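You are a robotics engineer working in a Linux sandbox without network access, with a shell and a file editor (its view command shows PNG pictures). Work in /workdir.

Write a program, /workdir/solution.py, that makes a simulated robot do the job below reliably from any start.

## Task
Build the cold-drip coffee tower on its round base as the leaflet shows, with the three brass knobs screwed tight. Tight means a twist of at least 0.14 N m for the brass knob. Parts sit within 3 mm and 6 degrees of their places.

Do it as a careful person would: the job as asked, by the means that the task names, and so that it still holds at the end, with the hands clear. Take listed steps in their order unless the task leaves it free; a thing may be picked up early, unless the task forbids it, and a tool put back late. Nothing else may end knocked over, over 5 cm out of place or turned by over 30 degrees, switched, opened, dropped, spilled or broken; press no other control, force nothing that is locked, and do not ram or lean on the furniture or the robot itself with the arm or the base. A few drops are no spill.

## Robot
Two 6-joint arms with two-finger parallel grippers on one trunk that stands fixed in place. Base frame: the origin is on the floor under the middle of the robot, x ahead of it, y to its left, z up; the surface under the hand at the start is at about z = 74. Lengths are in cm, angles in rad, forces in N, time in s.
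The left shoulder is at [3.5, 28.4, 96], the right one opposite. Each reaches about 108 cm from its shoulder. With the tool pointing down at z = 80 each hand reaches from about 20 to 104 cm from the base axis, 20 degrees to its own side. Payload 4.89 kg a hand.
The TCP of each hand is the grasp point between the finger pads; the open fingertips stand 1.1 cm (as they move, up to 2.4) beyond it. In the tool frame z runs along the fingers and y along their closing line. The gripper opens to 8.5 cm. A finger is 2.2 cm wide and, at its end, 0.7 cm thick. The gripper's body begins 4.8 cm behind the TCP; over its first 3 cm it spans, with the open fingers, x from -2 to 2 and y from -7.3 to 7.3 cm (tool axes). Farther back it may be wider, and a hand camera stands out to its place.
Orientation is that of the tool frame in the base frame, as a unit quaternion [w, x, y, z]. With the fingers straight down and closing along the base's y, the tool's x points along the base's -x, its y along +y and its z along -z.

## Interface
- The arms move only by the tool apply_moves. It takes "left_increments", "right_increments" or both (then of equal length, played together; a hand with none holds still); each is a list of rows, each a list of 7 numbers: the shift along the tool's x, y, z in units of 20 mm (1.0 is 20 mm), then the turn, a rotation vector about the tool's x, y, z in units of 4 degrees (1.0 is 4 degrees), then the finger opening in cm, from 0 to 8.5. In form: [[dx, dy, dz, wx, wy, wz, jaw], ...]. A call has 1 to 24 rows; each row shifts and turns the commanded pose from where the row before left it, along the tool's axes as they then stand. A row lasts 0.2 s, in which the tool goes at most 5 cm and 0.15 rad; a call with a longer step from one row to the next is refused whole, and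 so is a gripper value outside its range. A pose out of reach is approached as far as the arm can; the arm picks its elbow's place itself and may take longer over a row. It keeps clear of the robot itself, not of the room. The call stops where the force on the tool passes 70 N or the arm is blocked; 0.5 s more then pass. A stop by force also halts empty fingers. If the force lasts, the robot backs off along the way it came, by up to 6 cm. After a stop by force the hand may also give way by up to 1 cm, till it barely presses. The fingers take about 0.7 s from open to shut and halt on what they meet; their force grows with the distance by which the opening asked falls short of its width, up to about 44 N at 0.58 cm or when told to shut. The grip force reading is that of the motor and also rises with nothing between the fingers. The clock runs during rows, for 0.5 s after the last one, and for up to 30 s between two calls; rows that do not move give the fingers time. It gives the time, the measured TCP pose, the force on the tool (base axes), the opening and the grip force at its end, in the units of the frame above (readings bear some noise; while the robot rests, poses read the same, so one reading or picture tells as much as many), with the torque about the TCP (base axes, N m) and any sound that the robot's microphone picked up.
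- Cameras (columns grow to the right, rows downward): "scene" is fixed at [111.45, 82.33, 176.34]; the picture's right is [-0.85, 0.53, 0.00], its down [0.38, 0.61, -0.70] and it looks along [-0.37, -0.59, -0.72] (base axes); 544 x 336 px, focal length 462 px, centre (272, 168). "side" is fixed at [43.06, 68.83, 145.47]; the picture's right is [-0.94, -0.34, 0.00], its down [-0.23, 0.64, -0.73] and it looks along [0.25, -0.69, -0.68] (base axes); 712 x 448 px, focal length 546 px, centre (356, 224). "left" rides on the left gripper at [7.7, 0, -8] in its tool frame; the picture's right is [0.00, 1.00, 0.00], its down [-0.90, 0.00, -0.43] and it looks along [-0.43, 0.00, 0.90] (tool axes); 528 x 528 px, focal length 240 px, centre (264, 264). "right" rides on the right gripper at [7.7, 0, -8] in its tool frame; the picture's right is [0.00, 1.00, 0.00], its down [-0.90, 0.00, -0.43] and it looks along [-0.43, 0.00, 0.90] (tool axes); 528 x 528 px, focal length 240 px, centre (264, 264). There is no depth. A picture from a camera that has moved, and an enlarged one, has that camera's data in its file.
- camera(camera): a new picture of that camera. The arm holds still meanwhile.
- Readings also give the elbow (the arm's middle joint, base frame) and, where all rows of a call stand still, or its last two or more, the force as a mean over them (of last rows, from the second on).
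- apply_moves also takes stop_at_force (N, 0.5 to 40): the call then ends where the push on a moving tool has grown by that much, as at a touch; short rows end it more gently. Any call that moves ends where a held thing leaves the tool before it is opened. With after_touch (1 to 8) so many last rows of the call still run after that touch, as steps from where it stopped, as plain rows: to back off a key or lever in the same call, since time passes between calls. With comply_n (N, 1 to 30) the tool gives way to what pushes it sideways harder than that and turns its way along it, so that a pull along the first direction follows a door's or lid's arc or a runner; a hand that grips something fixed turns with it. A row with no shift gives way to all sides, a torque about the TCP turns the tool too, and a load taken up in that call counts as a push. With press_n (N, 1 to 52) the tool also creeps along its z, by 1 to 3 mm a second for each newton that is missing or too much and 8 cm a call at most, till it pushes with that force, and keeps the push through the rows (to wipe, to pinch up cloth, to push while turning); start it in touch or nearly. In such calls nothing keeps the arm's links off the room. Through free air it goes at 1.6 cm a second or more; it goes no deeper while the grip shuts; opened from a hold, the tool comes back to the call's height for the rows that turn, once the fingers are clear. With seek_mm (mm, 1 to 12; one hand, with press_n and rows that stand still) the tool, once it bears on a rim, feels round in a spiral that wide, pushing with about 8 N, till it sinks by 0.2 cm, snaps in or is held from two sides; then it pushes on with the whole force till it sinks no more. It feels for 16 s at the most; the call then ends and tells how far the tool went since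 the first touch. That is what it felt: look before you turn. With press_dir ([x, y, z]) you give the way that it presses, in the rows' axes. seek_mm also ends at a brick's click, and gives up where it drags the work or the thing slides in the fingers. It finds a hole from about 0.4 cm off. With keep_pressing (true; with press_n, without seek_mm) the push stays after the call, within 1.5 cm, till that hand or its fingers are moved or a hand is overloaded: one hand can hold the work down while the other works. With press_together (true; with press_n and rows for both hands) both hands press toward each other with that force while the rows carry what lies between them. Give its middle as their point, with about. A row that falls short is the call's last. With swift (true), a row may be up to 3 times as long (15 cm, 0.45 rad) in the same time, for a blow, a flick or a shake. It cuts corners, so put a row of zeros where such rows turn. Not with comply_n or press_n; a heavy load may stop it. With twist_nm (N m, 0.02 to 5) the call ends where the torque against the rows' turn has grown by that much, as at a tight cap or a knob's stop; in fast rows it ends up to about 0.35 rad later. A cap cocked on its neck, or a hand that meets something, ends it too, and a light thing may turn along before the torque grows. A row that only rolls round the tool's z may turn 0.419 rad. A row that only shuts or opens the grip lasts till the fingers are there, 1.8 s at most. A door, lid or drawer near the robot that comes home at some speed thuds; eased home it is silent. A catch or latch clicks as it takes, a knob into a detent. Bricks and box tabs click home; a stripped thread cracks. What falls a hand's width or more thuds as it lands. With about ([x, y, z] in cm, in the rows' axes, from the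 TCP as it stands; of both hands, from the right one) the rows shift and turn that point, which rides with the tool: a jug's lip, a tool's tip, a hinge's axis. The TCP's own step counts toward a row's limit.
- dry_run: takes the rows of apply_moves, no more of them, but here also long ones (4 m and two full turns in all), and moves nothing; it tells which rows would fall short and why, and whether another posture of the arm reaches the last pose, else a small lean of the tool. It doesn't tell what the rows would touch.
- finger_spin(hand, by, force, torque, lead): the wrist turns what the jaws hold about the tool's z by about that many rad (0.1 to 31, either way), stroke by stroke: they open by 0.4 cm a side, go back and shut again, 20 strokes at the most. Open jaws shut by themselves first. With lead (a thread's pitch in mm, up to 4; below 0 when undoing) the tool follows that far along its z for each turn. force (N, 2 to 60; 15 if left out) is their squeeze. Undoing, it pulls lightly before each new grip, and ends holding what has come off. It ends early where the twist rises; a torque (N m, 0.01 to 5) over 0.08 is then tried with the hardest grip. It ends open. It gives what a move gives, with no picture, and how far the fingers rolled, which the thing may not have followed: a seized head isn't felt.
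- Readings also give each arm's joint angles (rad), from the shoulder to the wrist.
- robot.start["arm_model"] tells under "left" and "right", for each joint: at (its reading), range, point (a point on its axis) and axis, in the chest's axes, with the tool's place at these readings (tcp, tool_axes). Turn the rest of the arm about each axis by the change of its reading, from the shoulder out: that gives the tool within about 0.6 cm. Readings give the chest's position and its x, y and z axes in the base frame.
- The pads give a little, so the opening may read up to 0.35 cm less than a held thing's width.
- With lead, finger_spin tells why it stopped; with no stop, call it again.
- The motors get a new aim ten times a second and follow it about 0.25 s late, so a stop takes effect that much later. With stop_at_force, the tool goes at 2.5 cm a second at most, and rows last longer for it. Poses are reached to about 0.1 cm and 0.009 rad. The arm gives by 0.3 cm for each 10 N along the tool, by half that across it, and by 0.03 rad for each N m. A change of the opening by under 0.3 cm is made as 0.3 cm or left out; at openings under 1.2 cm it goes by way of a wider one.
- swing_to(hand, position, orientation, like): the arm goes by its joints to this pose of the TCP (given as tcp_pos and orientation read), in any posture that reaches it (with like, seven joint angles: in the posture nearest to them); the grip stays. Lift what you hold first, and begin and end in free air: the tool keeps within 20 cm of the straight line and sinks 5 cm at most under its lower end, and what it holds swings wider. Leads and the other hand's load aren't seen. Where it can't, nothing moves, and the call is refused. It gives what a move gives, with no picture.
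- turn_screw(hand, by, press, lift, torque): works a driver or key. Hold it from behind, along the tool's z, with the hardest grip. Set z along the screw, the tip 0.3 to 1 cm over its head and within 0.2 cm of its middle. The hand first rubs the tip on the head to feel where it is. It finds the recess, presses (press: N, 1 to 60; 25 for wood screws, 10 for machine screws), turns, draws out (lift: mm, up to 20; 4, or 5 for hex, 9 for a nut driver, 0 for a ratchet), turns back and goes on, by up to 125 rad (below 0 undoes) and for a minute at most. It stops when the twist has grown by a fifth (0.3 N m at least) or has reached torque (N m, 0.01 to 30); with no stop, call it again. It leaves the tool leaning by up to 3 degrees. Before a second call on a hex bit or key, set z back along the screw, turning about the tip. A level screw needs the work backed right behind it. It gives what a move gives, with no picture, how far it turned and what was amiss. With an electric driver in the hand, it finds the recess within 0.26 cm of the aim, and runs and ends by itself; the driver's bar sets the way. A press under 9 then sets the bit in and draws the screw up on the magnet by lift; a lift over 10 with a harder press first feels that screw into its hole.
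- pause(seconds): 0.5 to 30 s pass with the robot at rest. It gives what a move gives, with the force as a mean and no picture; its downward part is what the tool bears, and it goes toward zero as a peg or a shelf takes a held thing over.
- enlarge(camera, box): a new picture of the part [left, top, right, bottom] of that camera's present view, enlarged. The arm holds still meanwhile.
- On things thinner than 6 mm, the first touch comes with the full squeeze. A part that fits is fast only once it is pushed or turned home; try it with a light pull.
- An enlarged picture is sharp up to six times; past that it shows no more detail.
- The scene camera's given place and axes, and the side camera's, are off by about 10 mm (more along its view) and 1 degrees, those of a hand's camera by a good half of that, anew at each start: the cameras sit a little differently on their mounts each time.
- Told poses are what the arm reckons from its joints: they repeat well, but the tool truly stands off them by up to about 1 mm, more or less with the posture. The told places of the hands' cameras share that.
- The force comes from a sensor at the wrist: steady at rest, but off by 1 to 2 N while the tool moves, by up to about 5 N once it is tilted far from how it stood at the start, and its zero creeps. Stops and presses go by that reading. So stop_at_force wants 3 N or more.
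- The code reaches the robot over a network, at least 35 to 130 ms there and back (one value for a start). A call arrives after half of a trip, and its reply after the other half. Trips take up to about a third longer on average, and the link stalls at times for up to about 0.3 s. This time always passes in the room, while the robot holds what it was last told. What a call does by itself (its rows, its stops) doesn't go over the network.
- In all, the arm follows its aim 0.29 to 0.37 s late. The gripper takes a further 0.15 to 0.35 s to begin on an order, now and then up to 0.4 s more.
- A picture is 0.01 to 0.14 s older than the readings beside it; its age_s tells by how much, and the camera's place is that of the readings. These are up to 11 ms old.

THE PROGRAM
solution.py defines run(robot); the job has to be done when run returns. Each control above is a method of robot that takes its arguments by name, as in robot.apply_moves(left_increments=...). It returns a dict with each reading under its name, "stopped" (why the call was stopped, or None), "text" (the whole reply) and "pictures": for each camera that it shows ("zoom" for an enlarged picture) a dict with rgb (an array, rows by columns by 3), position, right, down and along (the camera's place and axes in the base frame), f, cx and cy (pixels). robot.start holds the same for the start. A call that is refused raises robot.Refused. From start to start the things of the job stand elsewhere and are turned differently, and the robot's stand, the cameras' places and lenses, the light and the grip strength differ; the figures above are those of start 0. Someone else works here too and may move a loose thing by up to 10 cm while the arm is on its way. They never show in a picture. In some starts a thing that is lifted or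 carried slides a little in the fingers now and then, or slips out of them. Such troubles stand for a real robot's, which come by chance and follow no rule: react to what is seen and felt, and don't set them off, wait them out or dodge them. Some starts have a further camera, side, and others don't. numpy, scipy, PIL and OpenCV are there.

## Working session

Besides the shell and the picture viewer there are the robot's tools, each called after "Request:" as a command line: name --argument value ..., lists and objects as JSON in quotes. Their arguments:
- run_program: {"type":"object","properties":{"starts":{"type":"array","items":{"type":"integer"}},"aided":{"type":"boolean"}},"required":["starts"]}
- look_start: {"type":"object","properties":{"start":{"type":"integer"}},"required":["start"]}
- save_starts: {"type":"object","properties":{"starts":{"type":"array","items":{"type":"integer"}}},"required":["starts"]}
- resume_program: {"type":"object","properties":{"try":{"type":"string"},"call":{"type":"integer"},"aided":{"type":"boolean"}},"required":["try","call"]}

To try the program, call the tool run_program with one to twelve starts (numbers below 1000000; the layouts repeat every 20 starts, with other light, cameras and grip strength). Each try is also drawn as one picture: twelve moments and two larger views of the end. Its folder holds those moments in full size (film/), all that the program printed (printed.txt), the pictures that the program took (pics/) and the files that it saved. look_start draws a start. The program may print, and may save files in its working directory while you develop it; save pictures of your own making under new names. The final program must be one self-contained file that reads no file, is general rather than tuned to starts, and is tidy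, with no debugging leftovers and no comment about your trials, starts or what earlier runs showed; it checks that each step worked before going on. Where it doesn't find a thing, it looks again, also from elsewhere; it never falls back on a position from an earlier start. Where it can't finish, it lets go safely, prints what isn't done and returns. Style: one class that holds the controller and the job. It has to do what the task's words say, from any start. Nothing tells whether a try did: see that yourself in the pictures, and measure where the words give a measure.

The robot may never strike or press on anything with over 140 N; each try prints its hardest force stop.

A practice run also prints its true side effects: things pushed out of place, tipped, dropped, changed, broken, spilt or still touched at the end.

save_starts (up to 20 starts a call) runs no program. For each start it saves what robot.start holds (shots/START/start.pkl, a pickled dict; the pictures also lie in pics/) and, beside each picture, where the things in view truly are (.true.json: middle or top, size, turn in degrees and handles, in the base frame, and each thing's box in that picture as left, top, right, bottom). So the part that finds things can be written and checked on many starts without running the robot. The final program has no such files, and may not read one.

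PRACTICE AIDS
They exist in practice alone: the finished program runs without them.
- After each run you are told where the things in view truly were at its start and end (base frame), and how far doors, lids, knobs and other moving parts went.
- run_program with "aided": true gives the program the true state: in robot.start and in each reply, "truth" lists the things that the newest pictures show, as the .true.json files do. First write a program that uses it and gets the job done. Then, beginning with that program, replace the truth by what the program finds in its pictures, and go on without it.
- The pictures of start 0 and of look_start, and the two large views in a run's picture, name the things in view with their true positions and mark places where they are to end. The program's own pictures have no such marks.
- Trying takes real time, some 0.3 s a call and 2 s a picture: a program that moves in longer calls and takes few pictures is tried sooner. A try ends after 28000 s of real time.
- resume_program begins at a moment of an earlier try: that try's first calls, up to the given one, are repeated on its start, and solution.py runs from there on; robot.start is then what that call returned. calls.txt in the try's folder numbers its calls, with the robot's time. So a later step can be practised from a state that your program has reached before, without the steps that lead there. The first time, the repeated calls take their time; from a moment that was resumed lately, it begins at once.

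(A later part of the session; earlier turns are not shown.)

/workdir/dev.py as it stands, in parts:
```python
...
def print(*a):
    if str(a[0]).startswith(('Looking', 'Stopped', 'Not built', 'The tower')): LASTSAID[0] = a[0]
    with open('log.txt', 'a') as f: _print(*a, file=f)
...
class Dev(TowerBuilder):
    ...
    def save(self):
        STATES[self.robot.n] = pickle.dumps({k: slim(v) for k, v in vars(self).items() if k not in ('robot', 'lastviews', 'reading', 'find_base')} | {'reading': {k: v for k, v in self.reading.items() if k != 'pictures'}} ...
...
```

View /workdir/v/a.png

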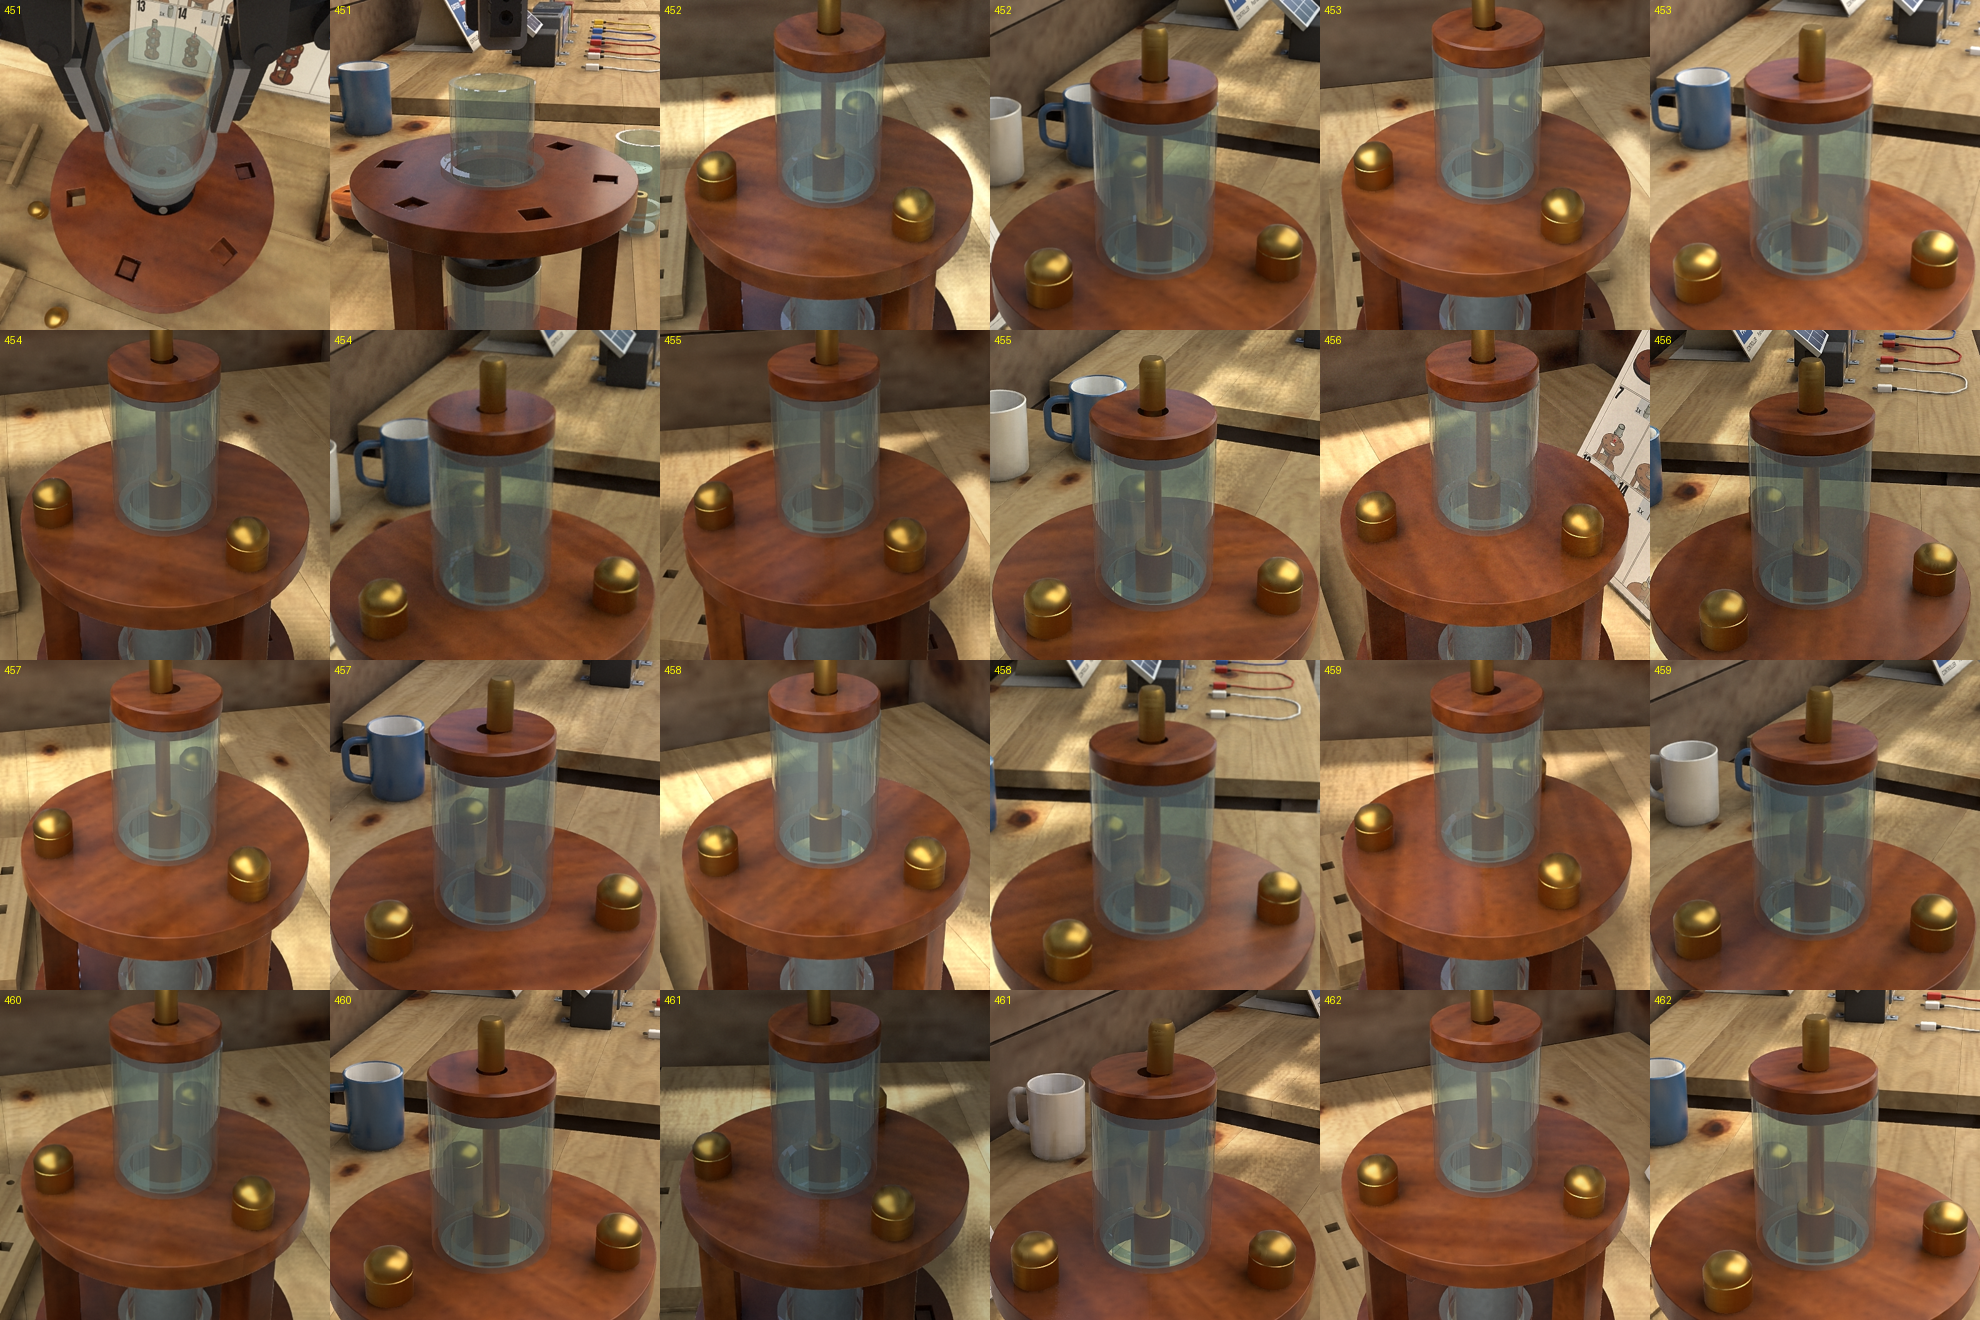

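View /workdir/runs/036_start451/film.png

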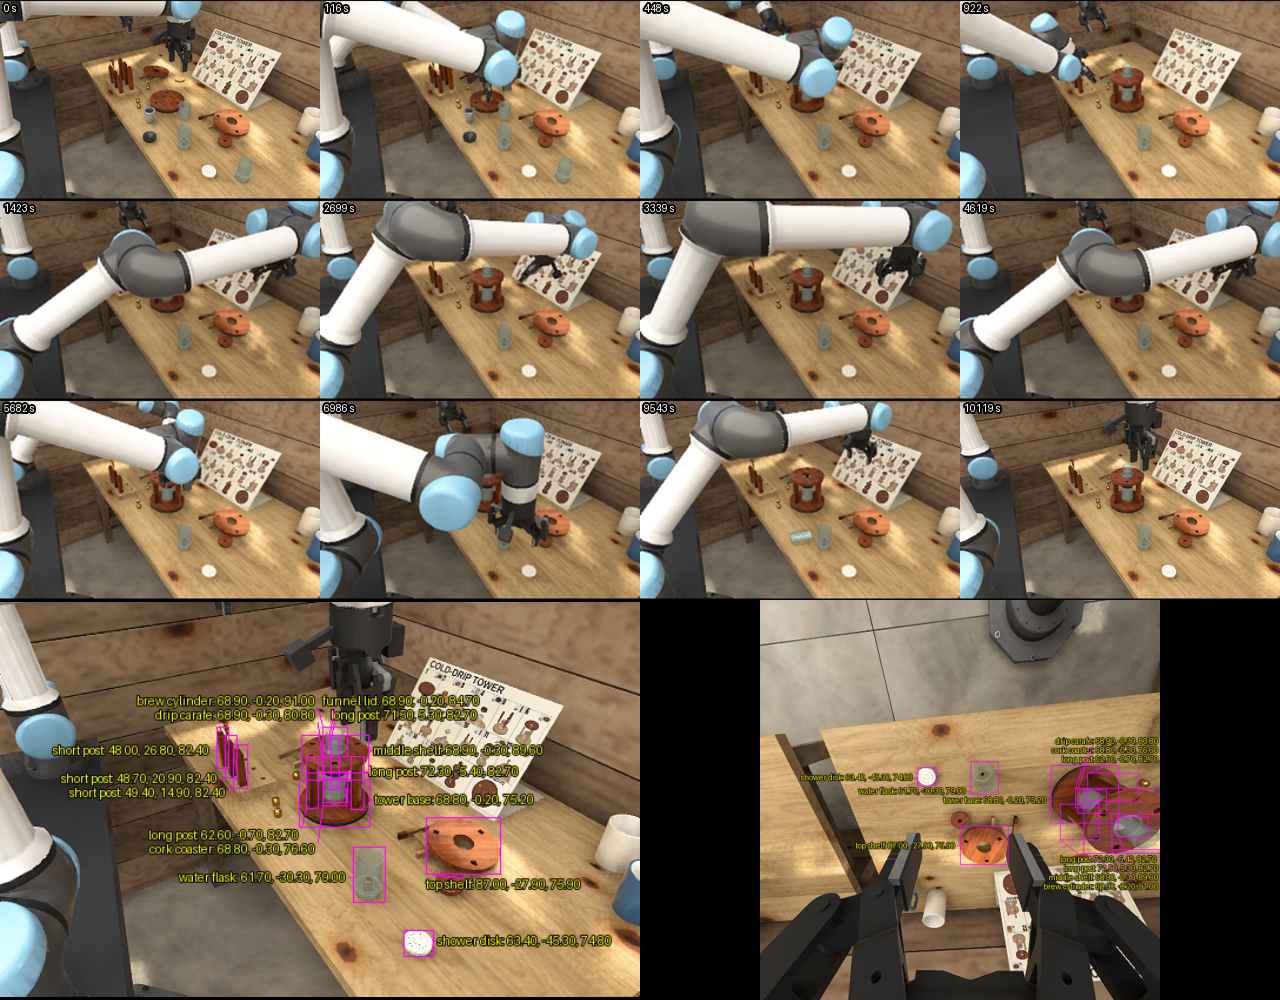

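```bash
cd /workdir && cmp solution.py runs/036_start451/solution.py && echo same; ls runs/036_start451/pics | sed -n '1,4p;$p'; python3 - <<'EOF'
import re
L=[l.split() for l in open('runs/036_start451/calls.txt')]
# stretches of many moves without dry runs = handling
run=[];out=[]
for l in L:
    if l[3]=='dry_run':
        if sum(x[3]=='apply_moves' for x in run)>=6 and float(run[0][1])>400: out.append((run[0][0],run[0][1],run[-1][0],run[-1][1]))
        run=[]
    else: run.append(l)
print(out)
EOF
```

```text
same
000_left.json
000_left.png
000_right.json
000_right.png
999_zoom.png
[('290', '428.4', '297', '438.5'), ('1077', '2191.7', '1086', '2209.3'), ('2635', '5668.0', '2643', '5681.8'), ('3037', '6559.4', '3046', '6577.1'), ('3580', '7755.4', '3587', '7767.2'), ('3589', '7773.2', '3598', '7792.2'), ('4096', '8908.6', '4106', '8921.4'), ('4582', '10006.7', '4590', '10018.4'), ('4592', '10024.4', '4601', '10041.5'), ('4620', '10070.7', '4627', '10080.5'), ('4631', '10087.5', '4645', '10109.5')]
```

```bash
cd /workdir && python3 - <<'EOF'
import glob,os
from PIL import Image, ImageDraw
L=[l.split() for l in open('runs/036_start451/calls.txt')]
files=sorted([f for f in glob.glob('runs/036_start451/pics/*.png') if not os.path.basename(f).startswith('000')], key=lambda f:int(os.path.basename(f).split('_')[0]))
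calls=[l for l in L if l[3] in('enlarge','camera')]
print(len(files),len(calls),files[-1])
sel=[(c,f) for c,f in zip(calls,files) if 438<float(c[1])<500 or 7750<float(c[1])<7815 or 8900<float(c[1])<8925]
print(len(sel))
sel=sel[:30]
W=300;im=Image.new('RGB',(6*W,((len(sel)+5)//6)*W))
for i,(c,f) in enumerate(sel):
    p=Image.open(f).convert('RGB');p.thumbnail((W,W));ImageDraw.Draw(p).text((3,3),c[1],fill='yellow');im.paste(p,(i%6*W,i//6*W))
im.save('v/b.png')
EOF
```

```text
1128 1128 runs/036_start451/pics/4741_zoom.png
20
```

View /workdir/v/b.png

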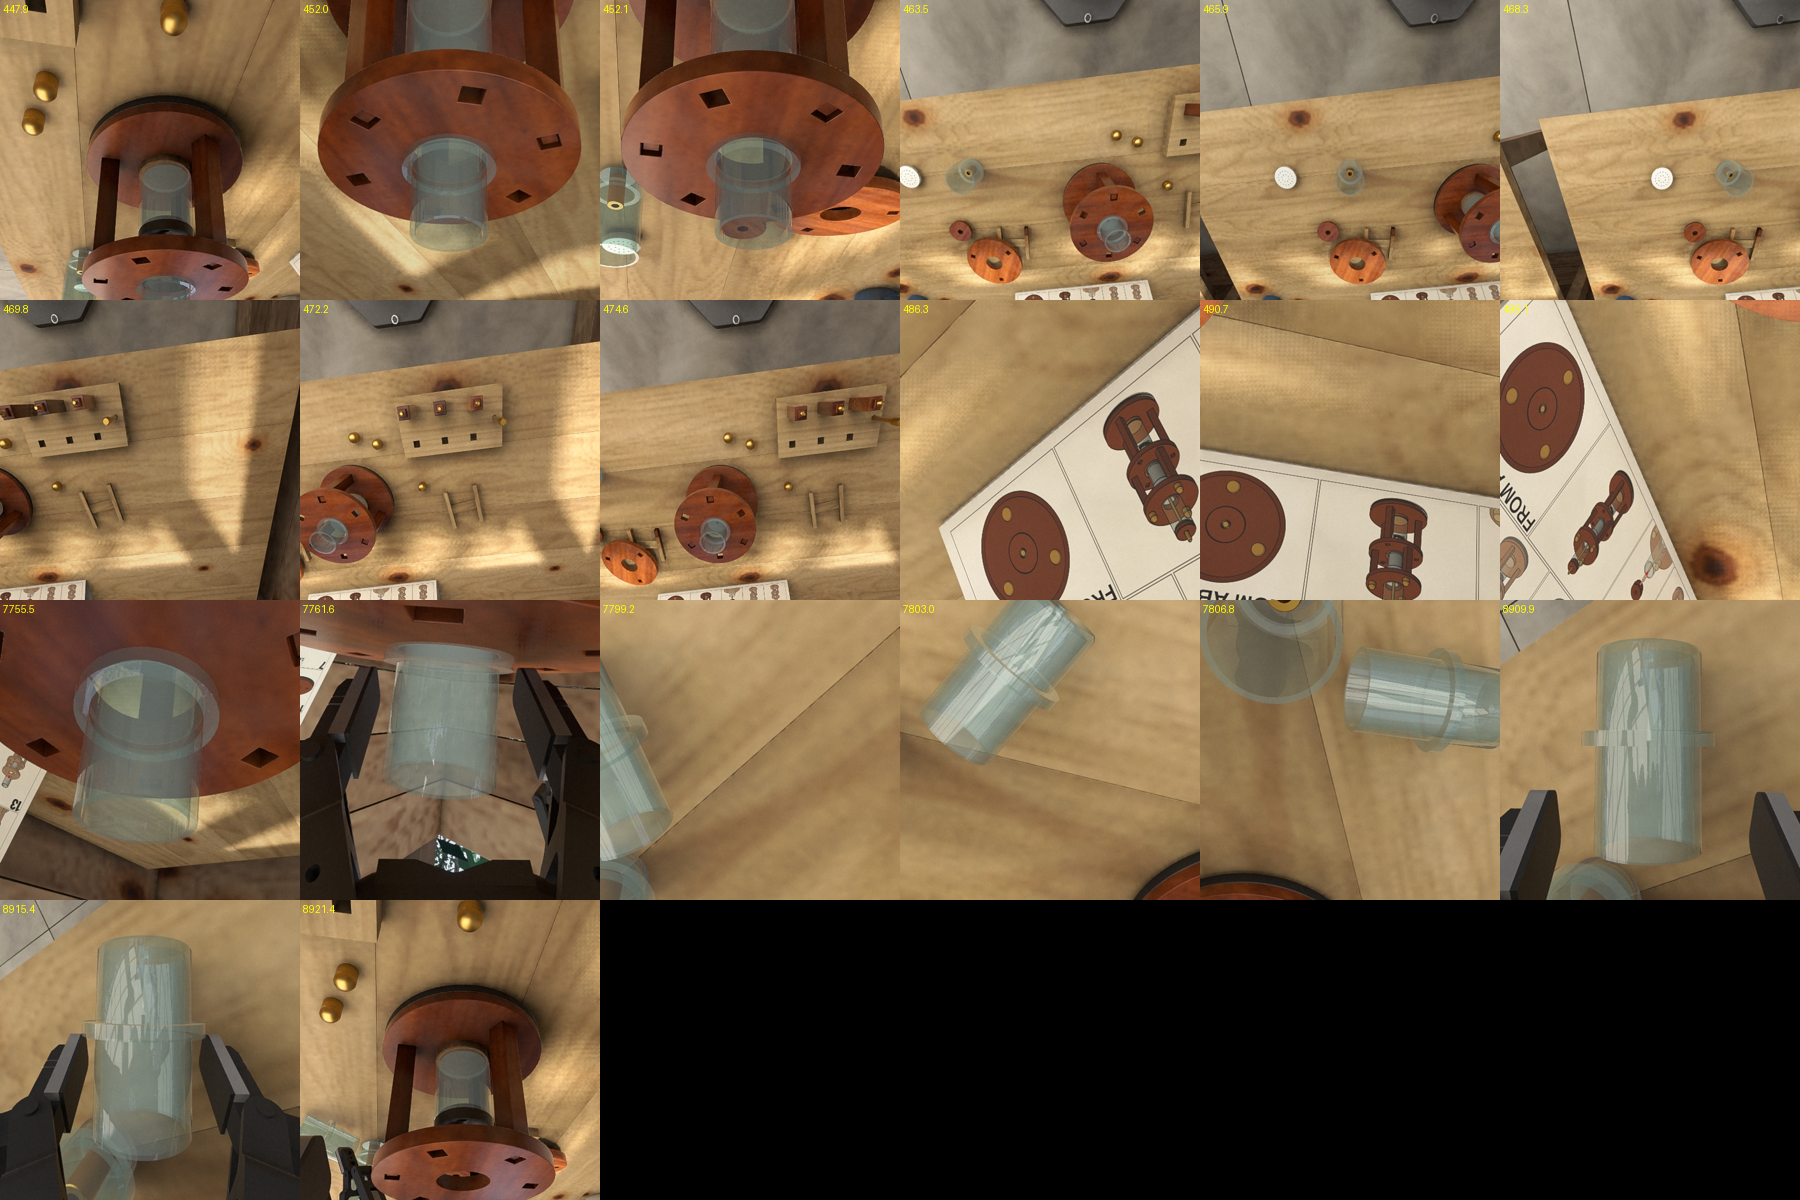

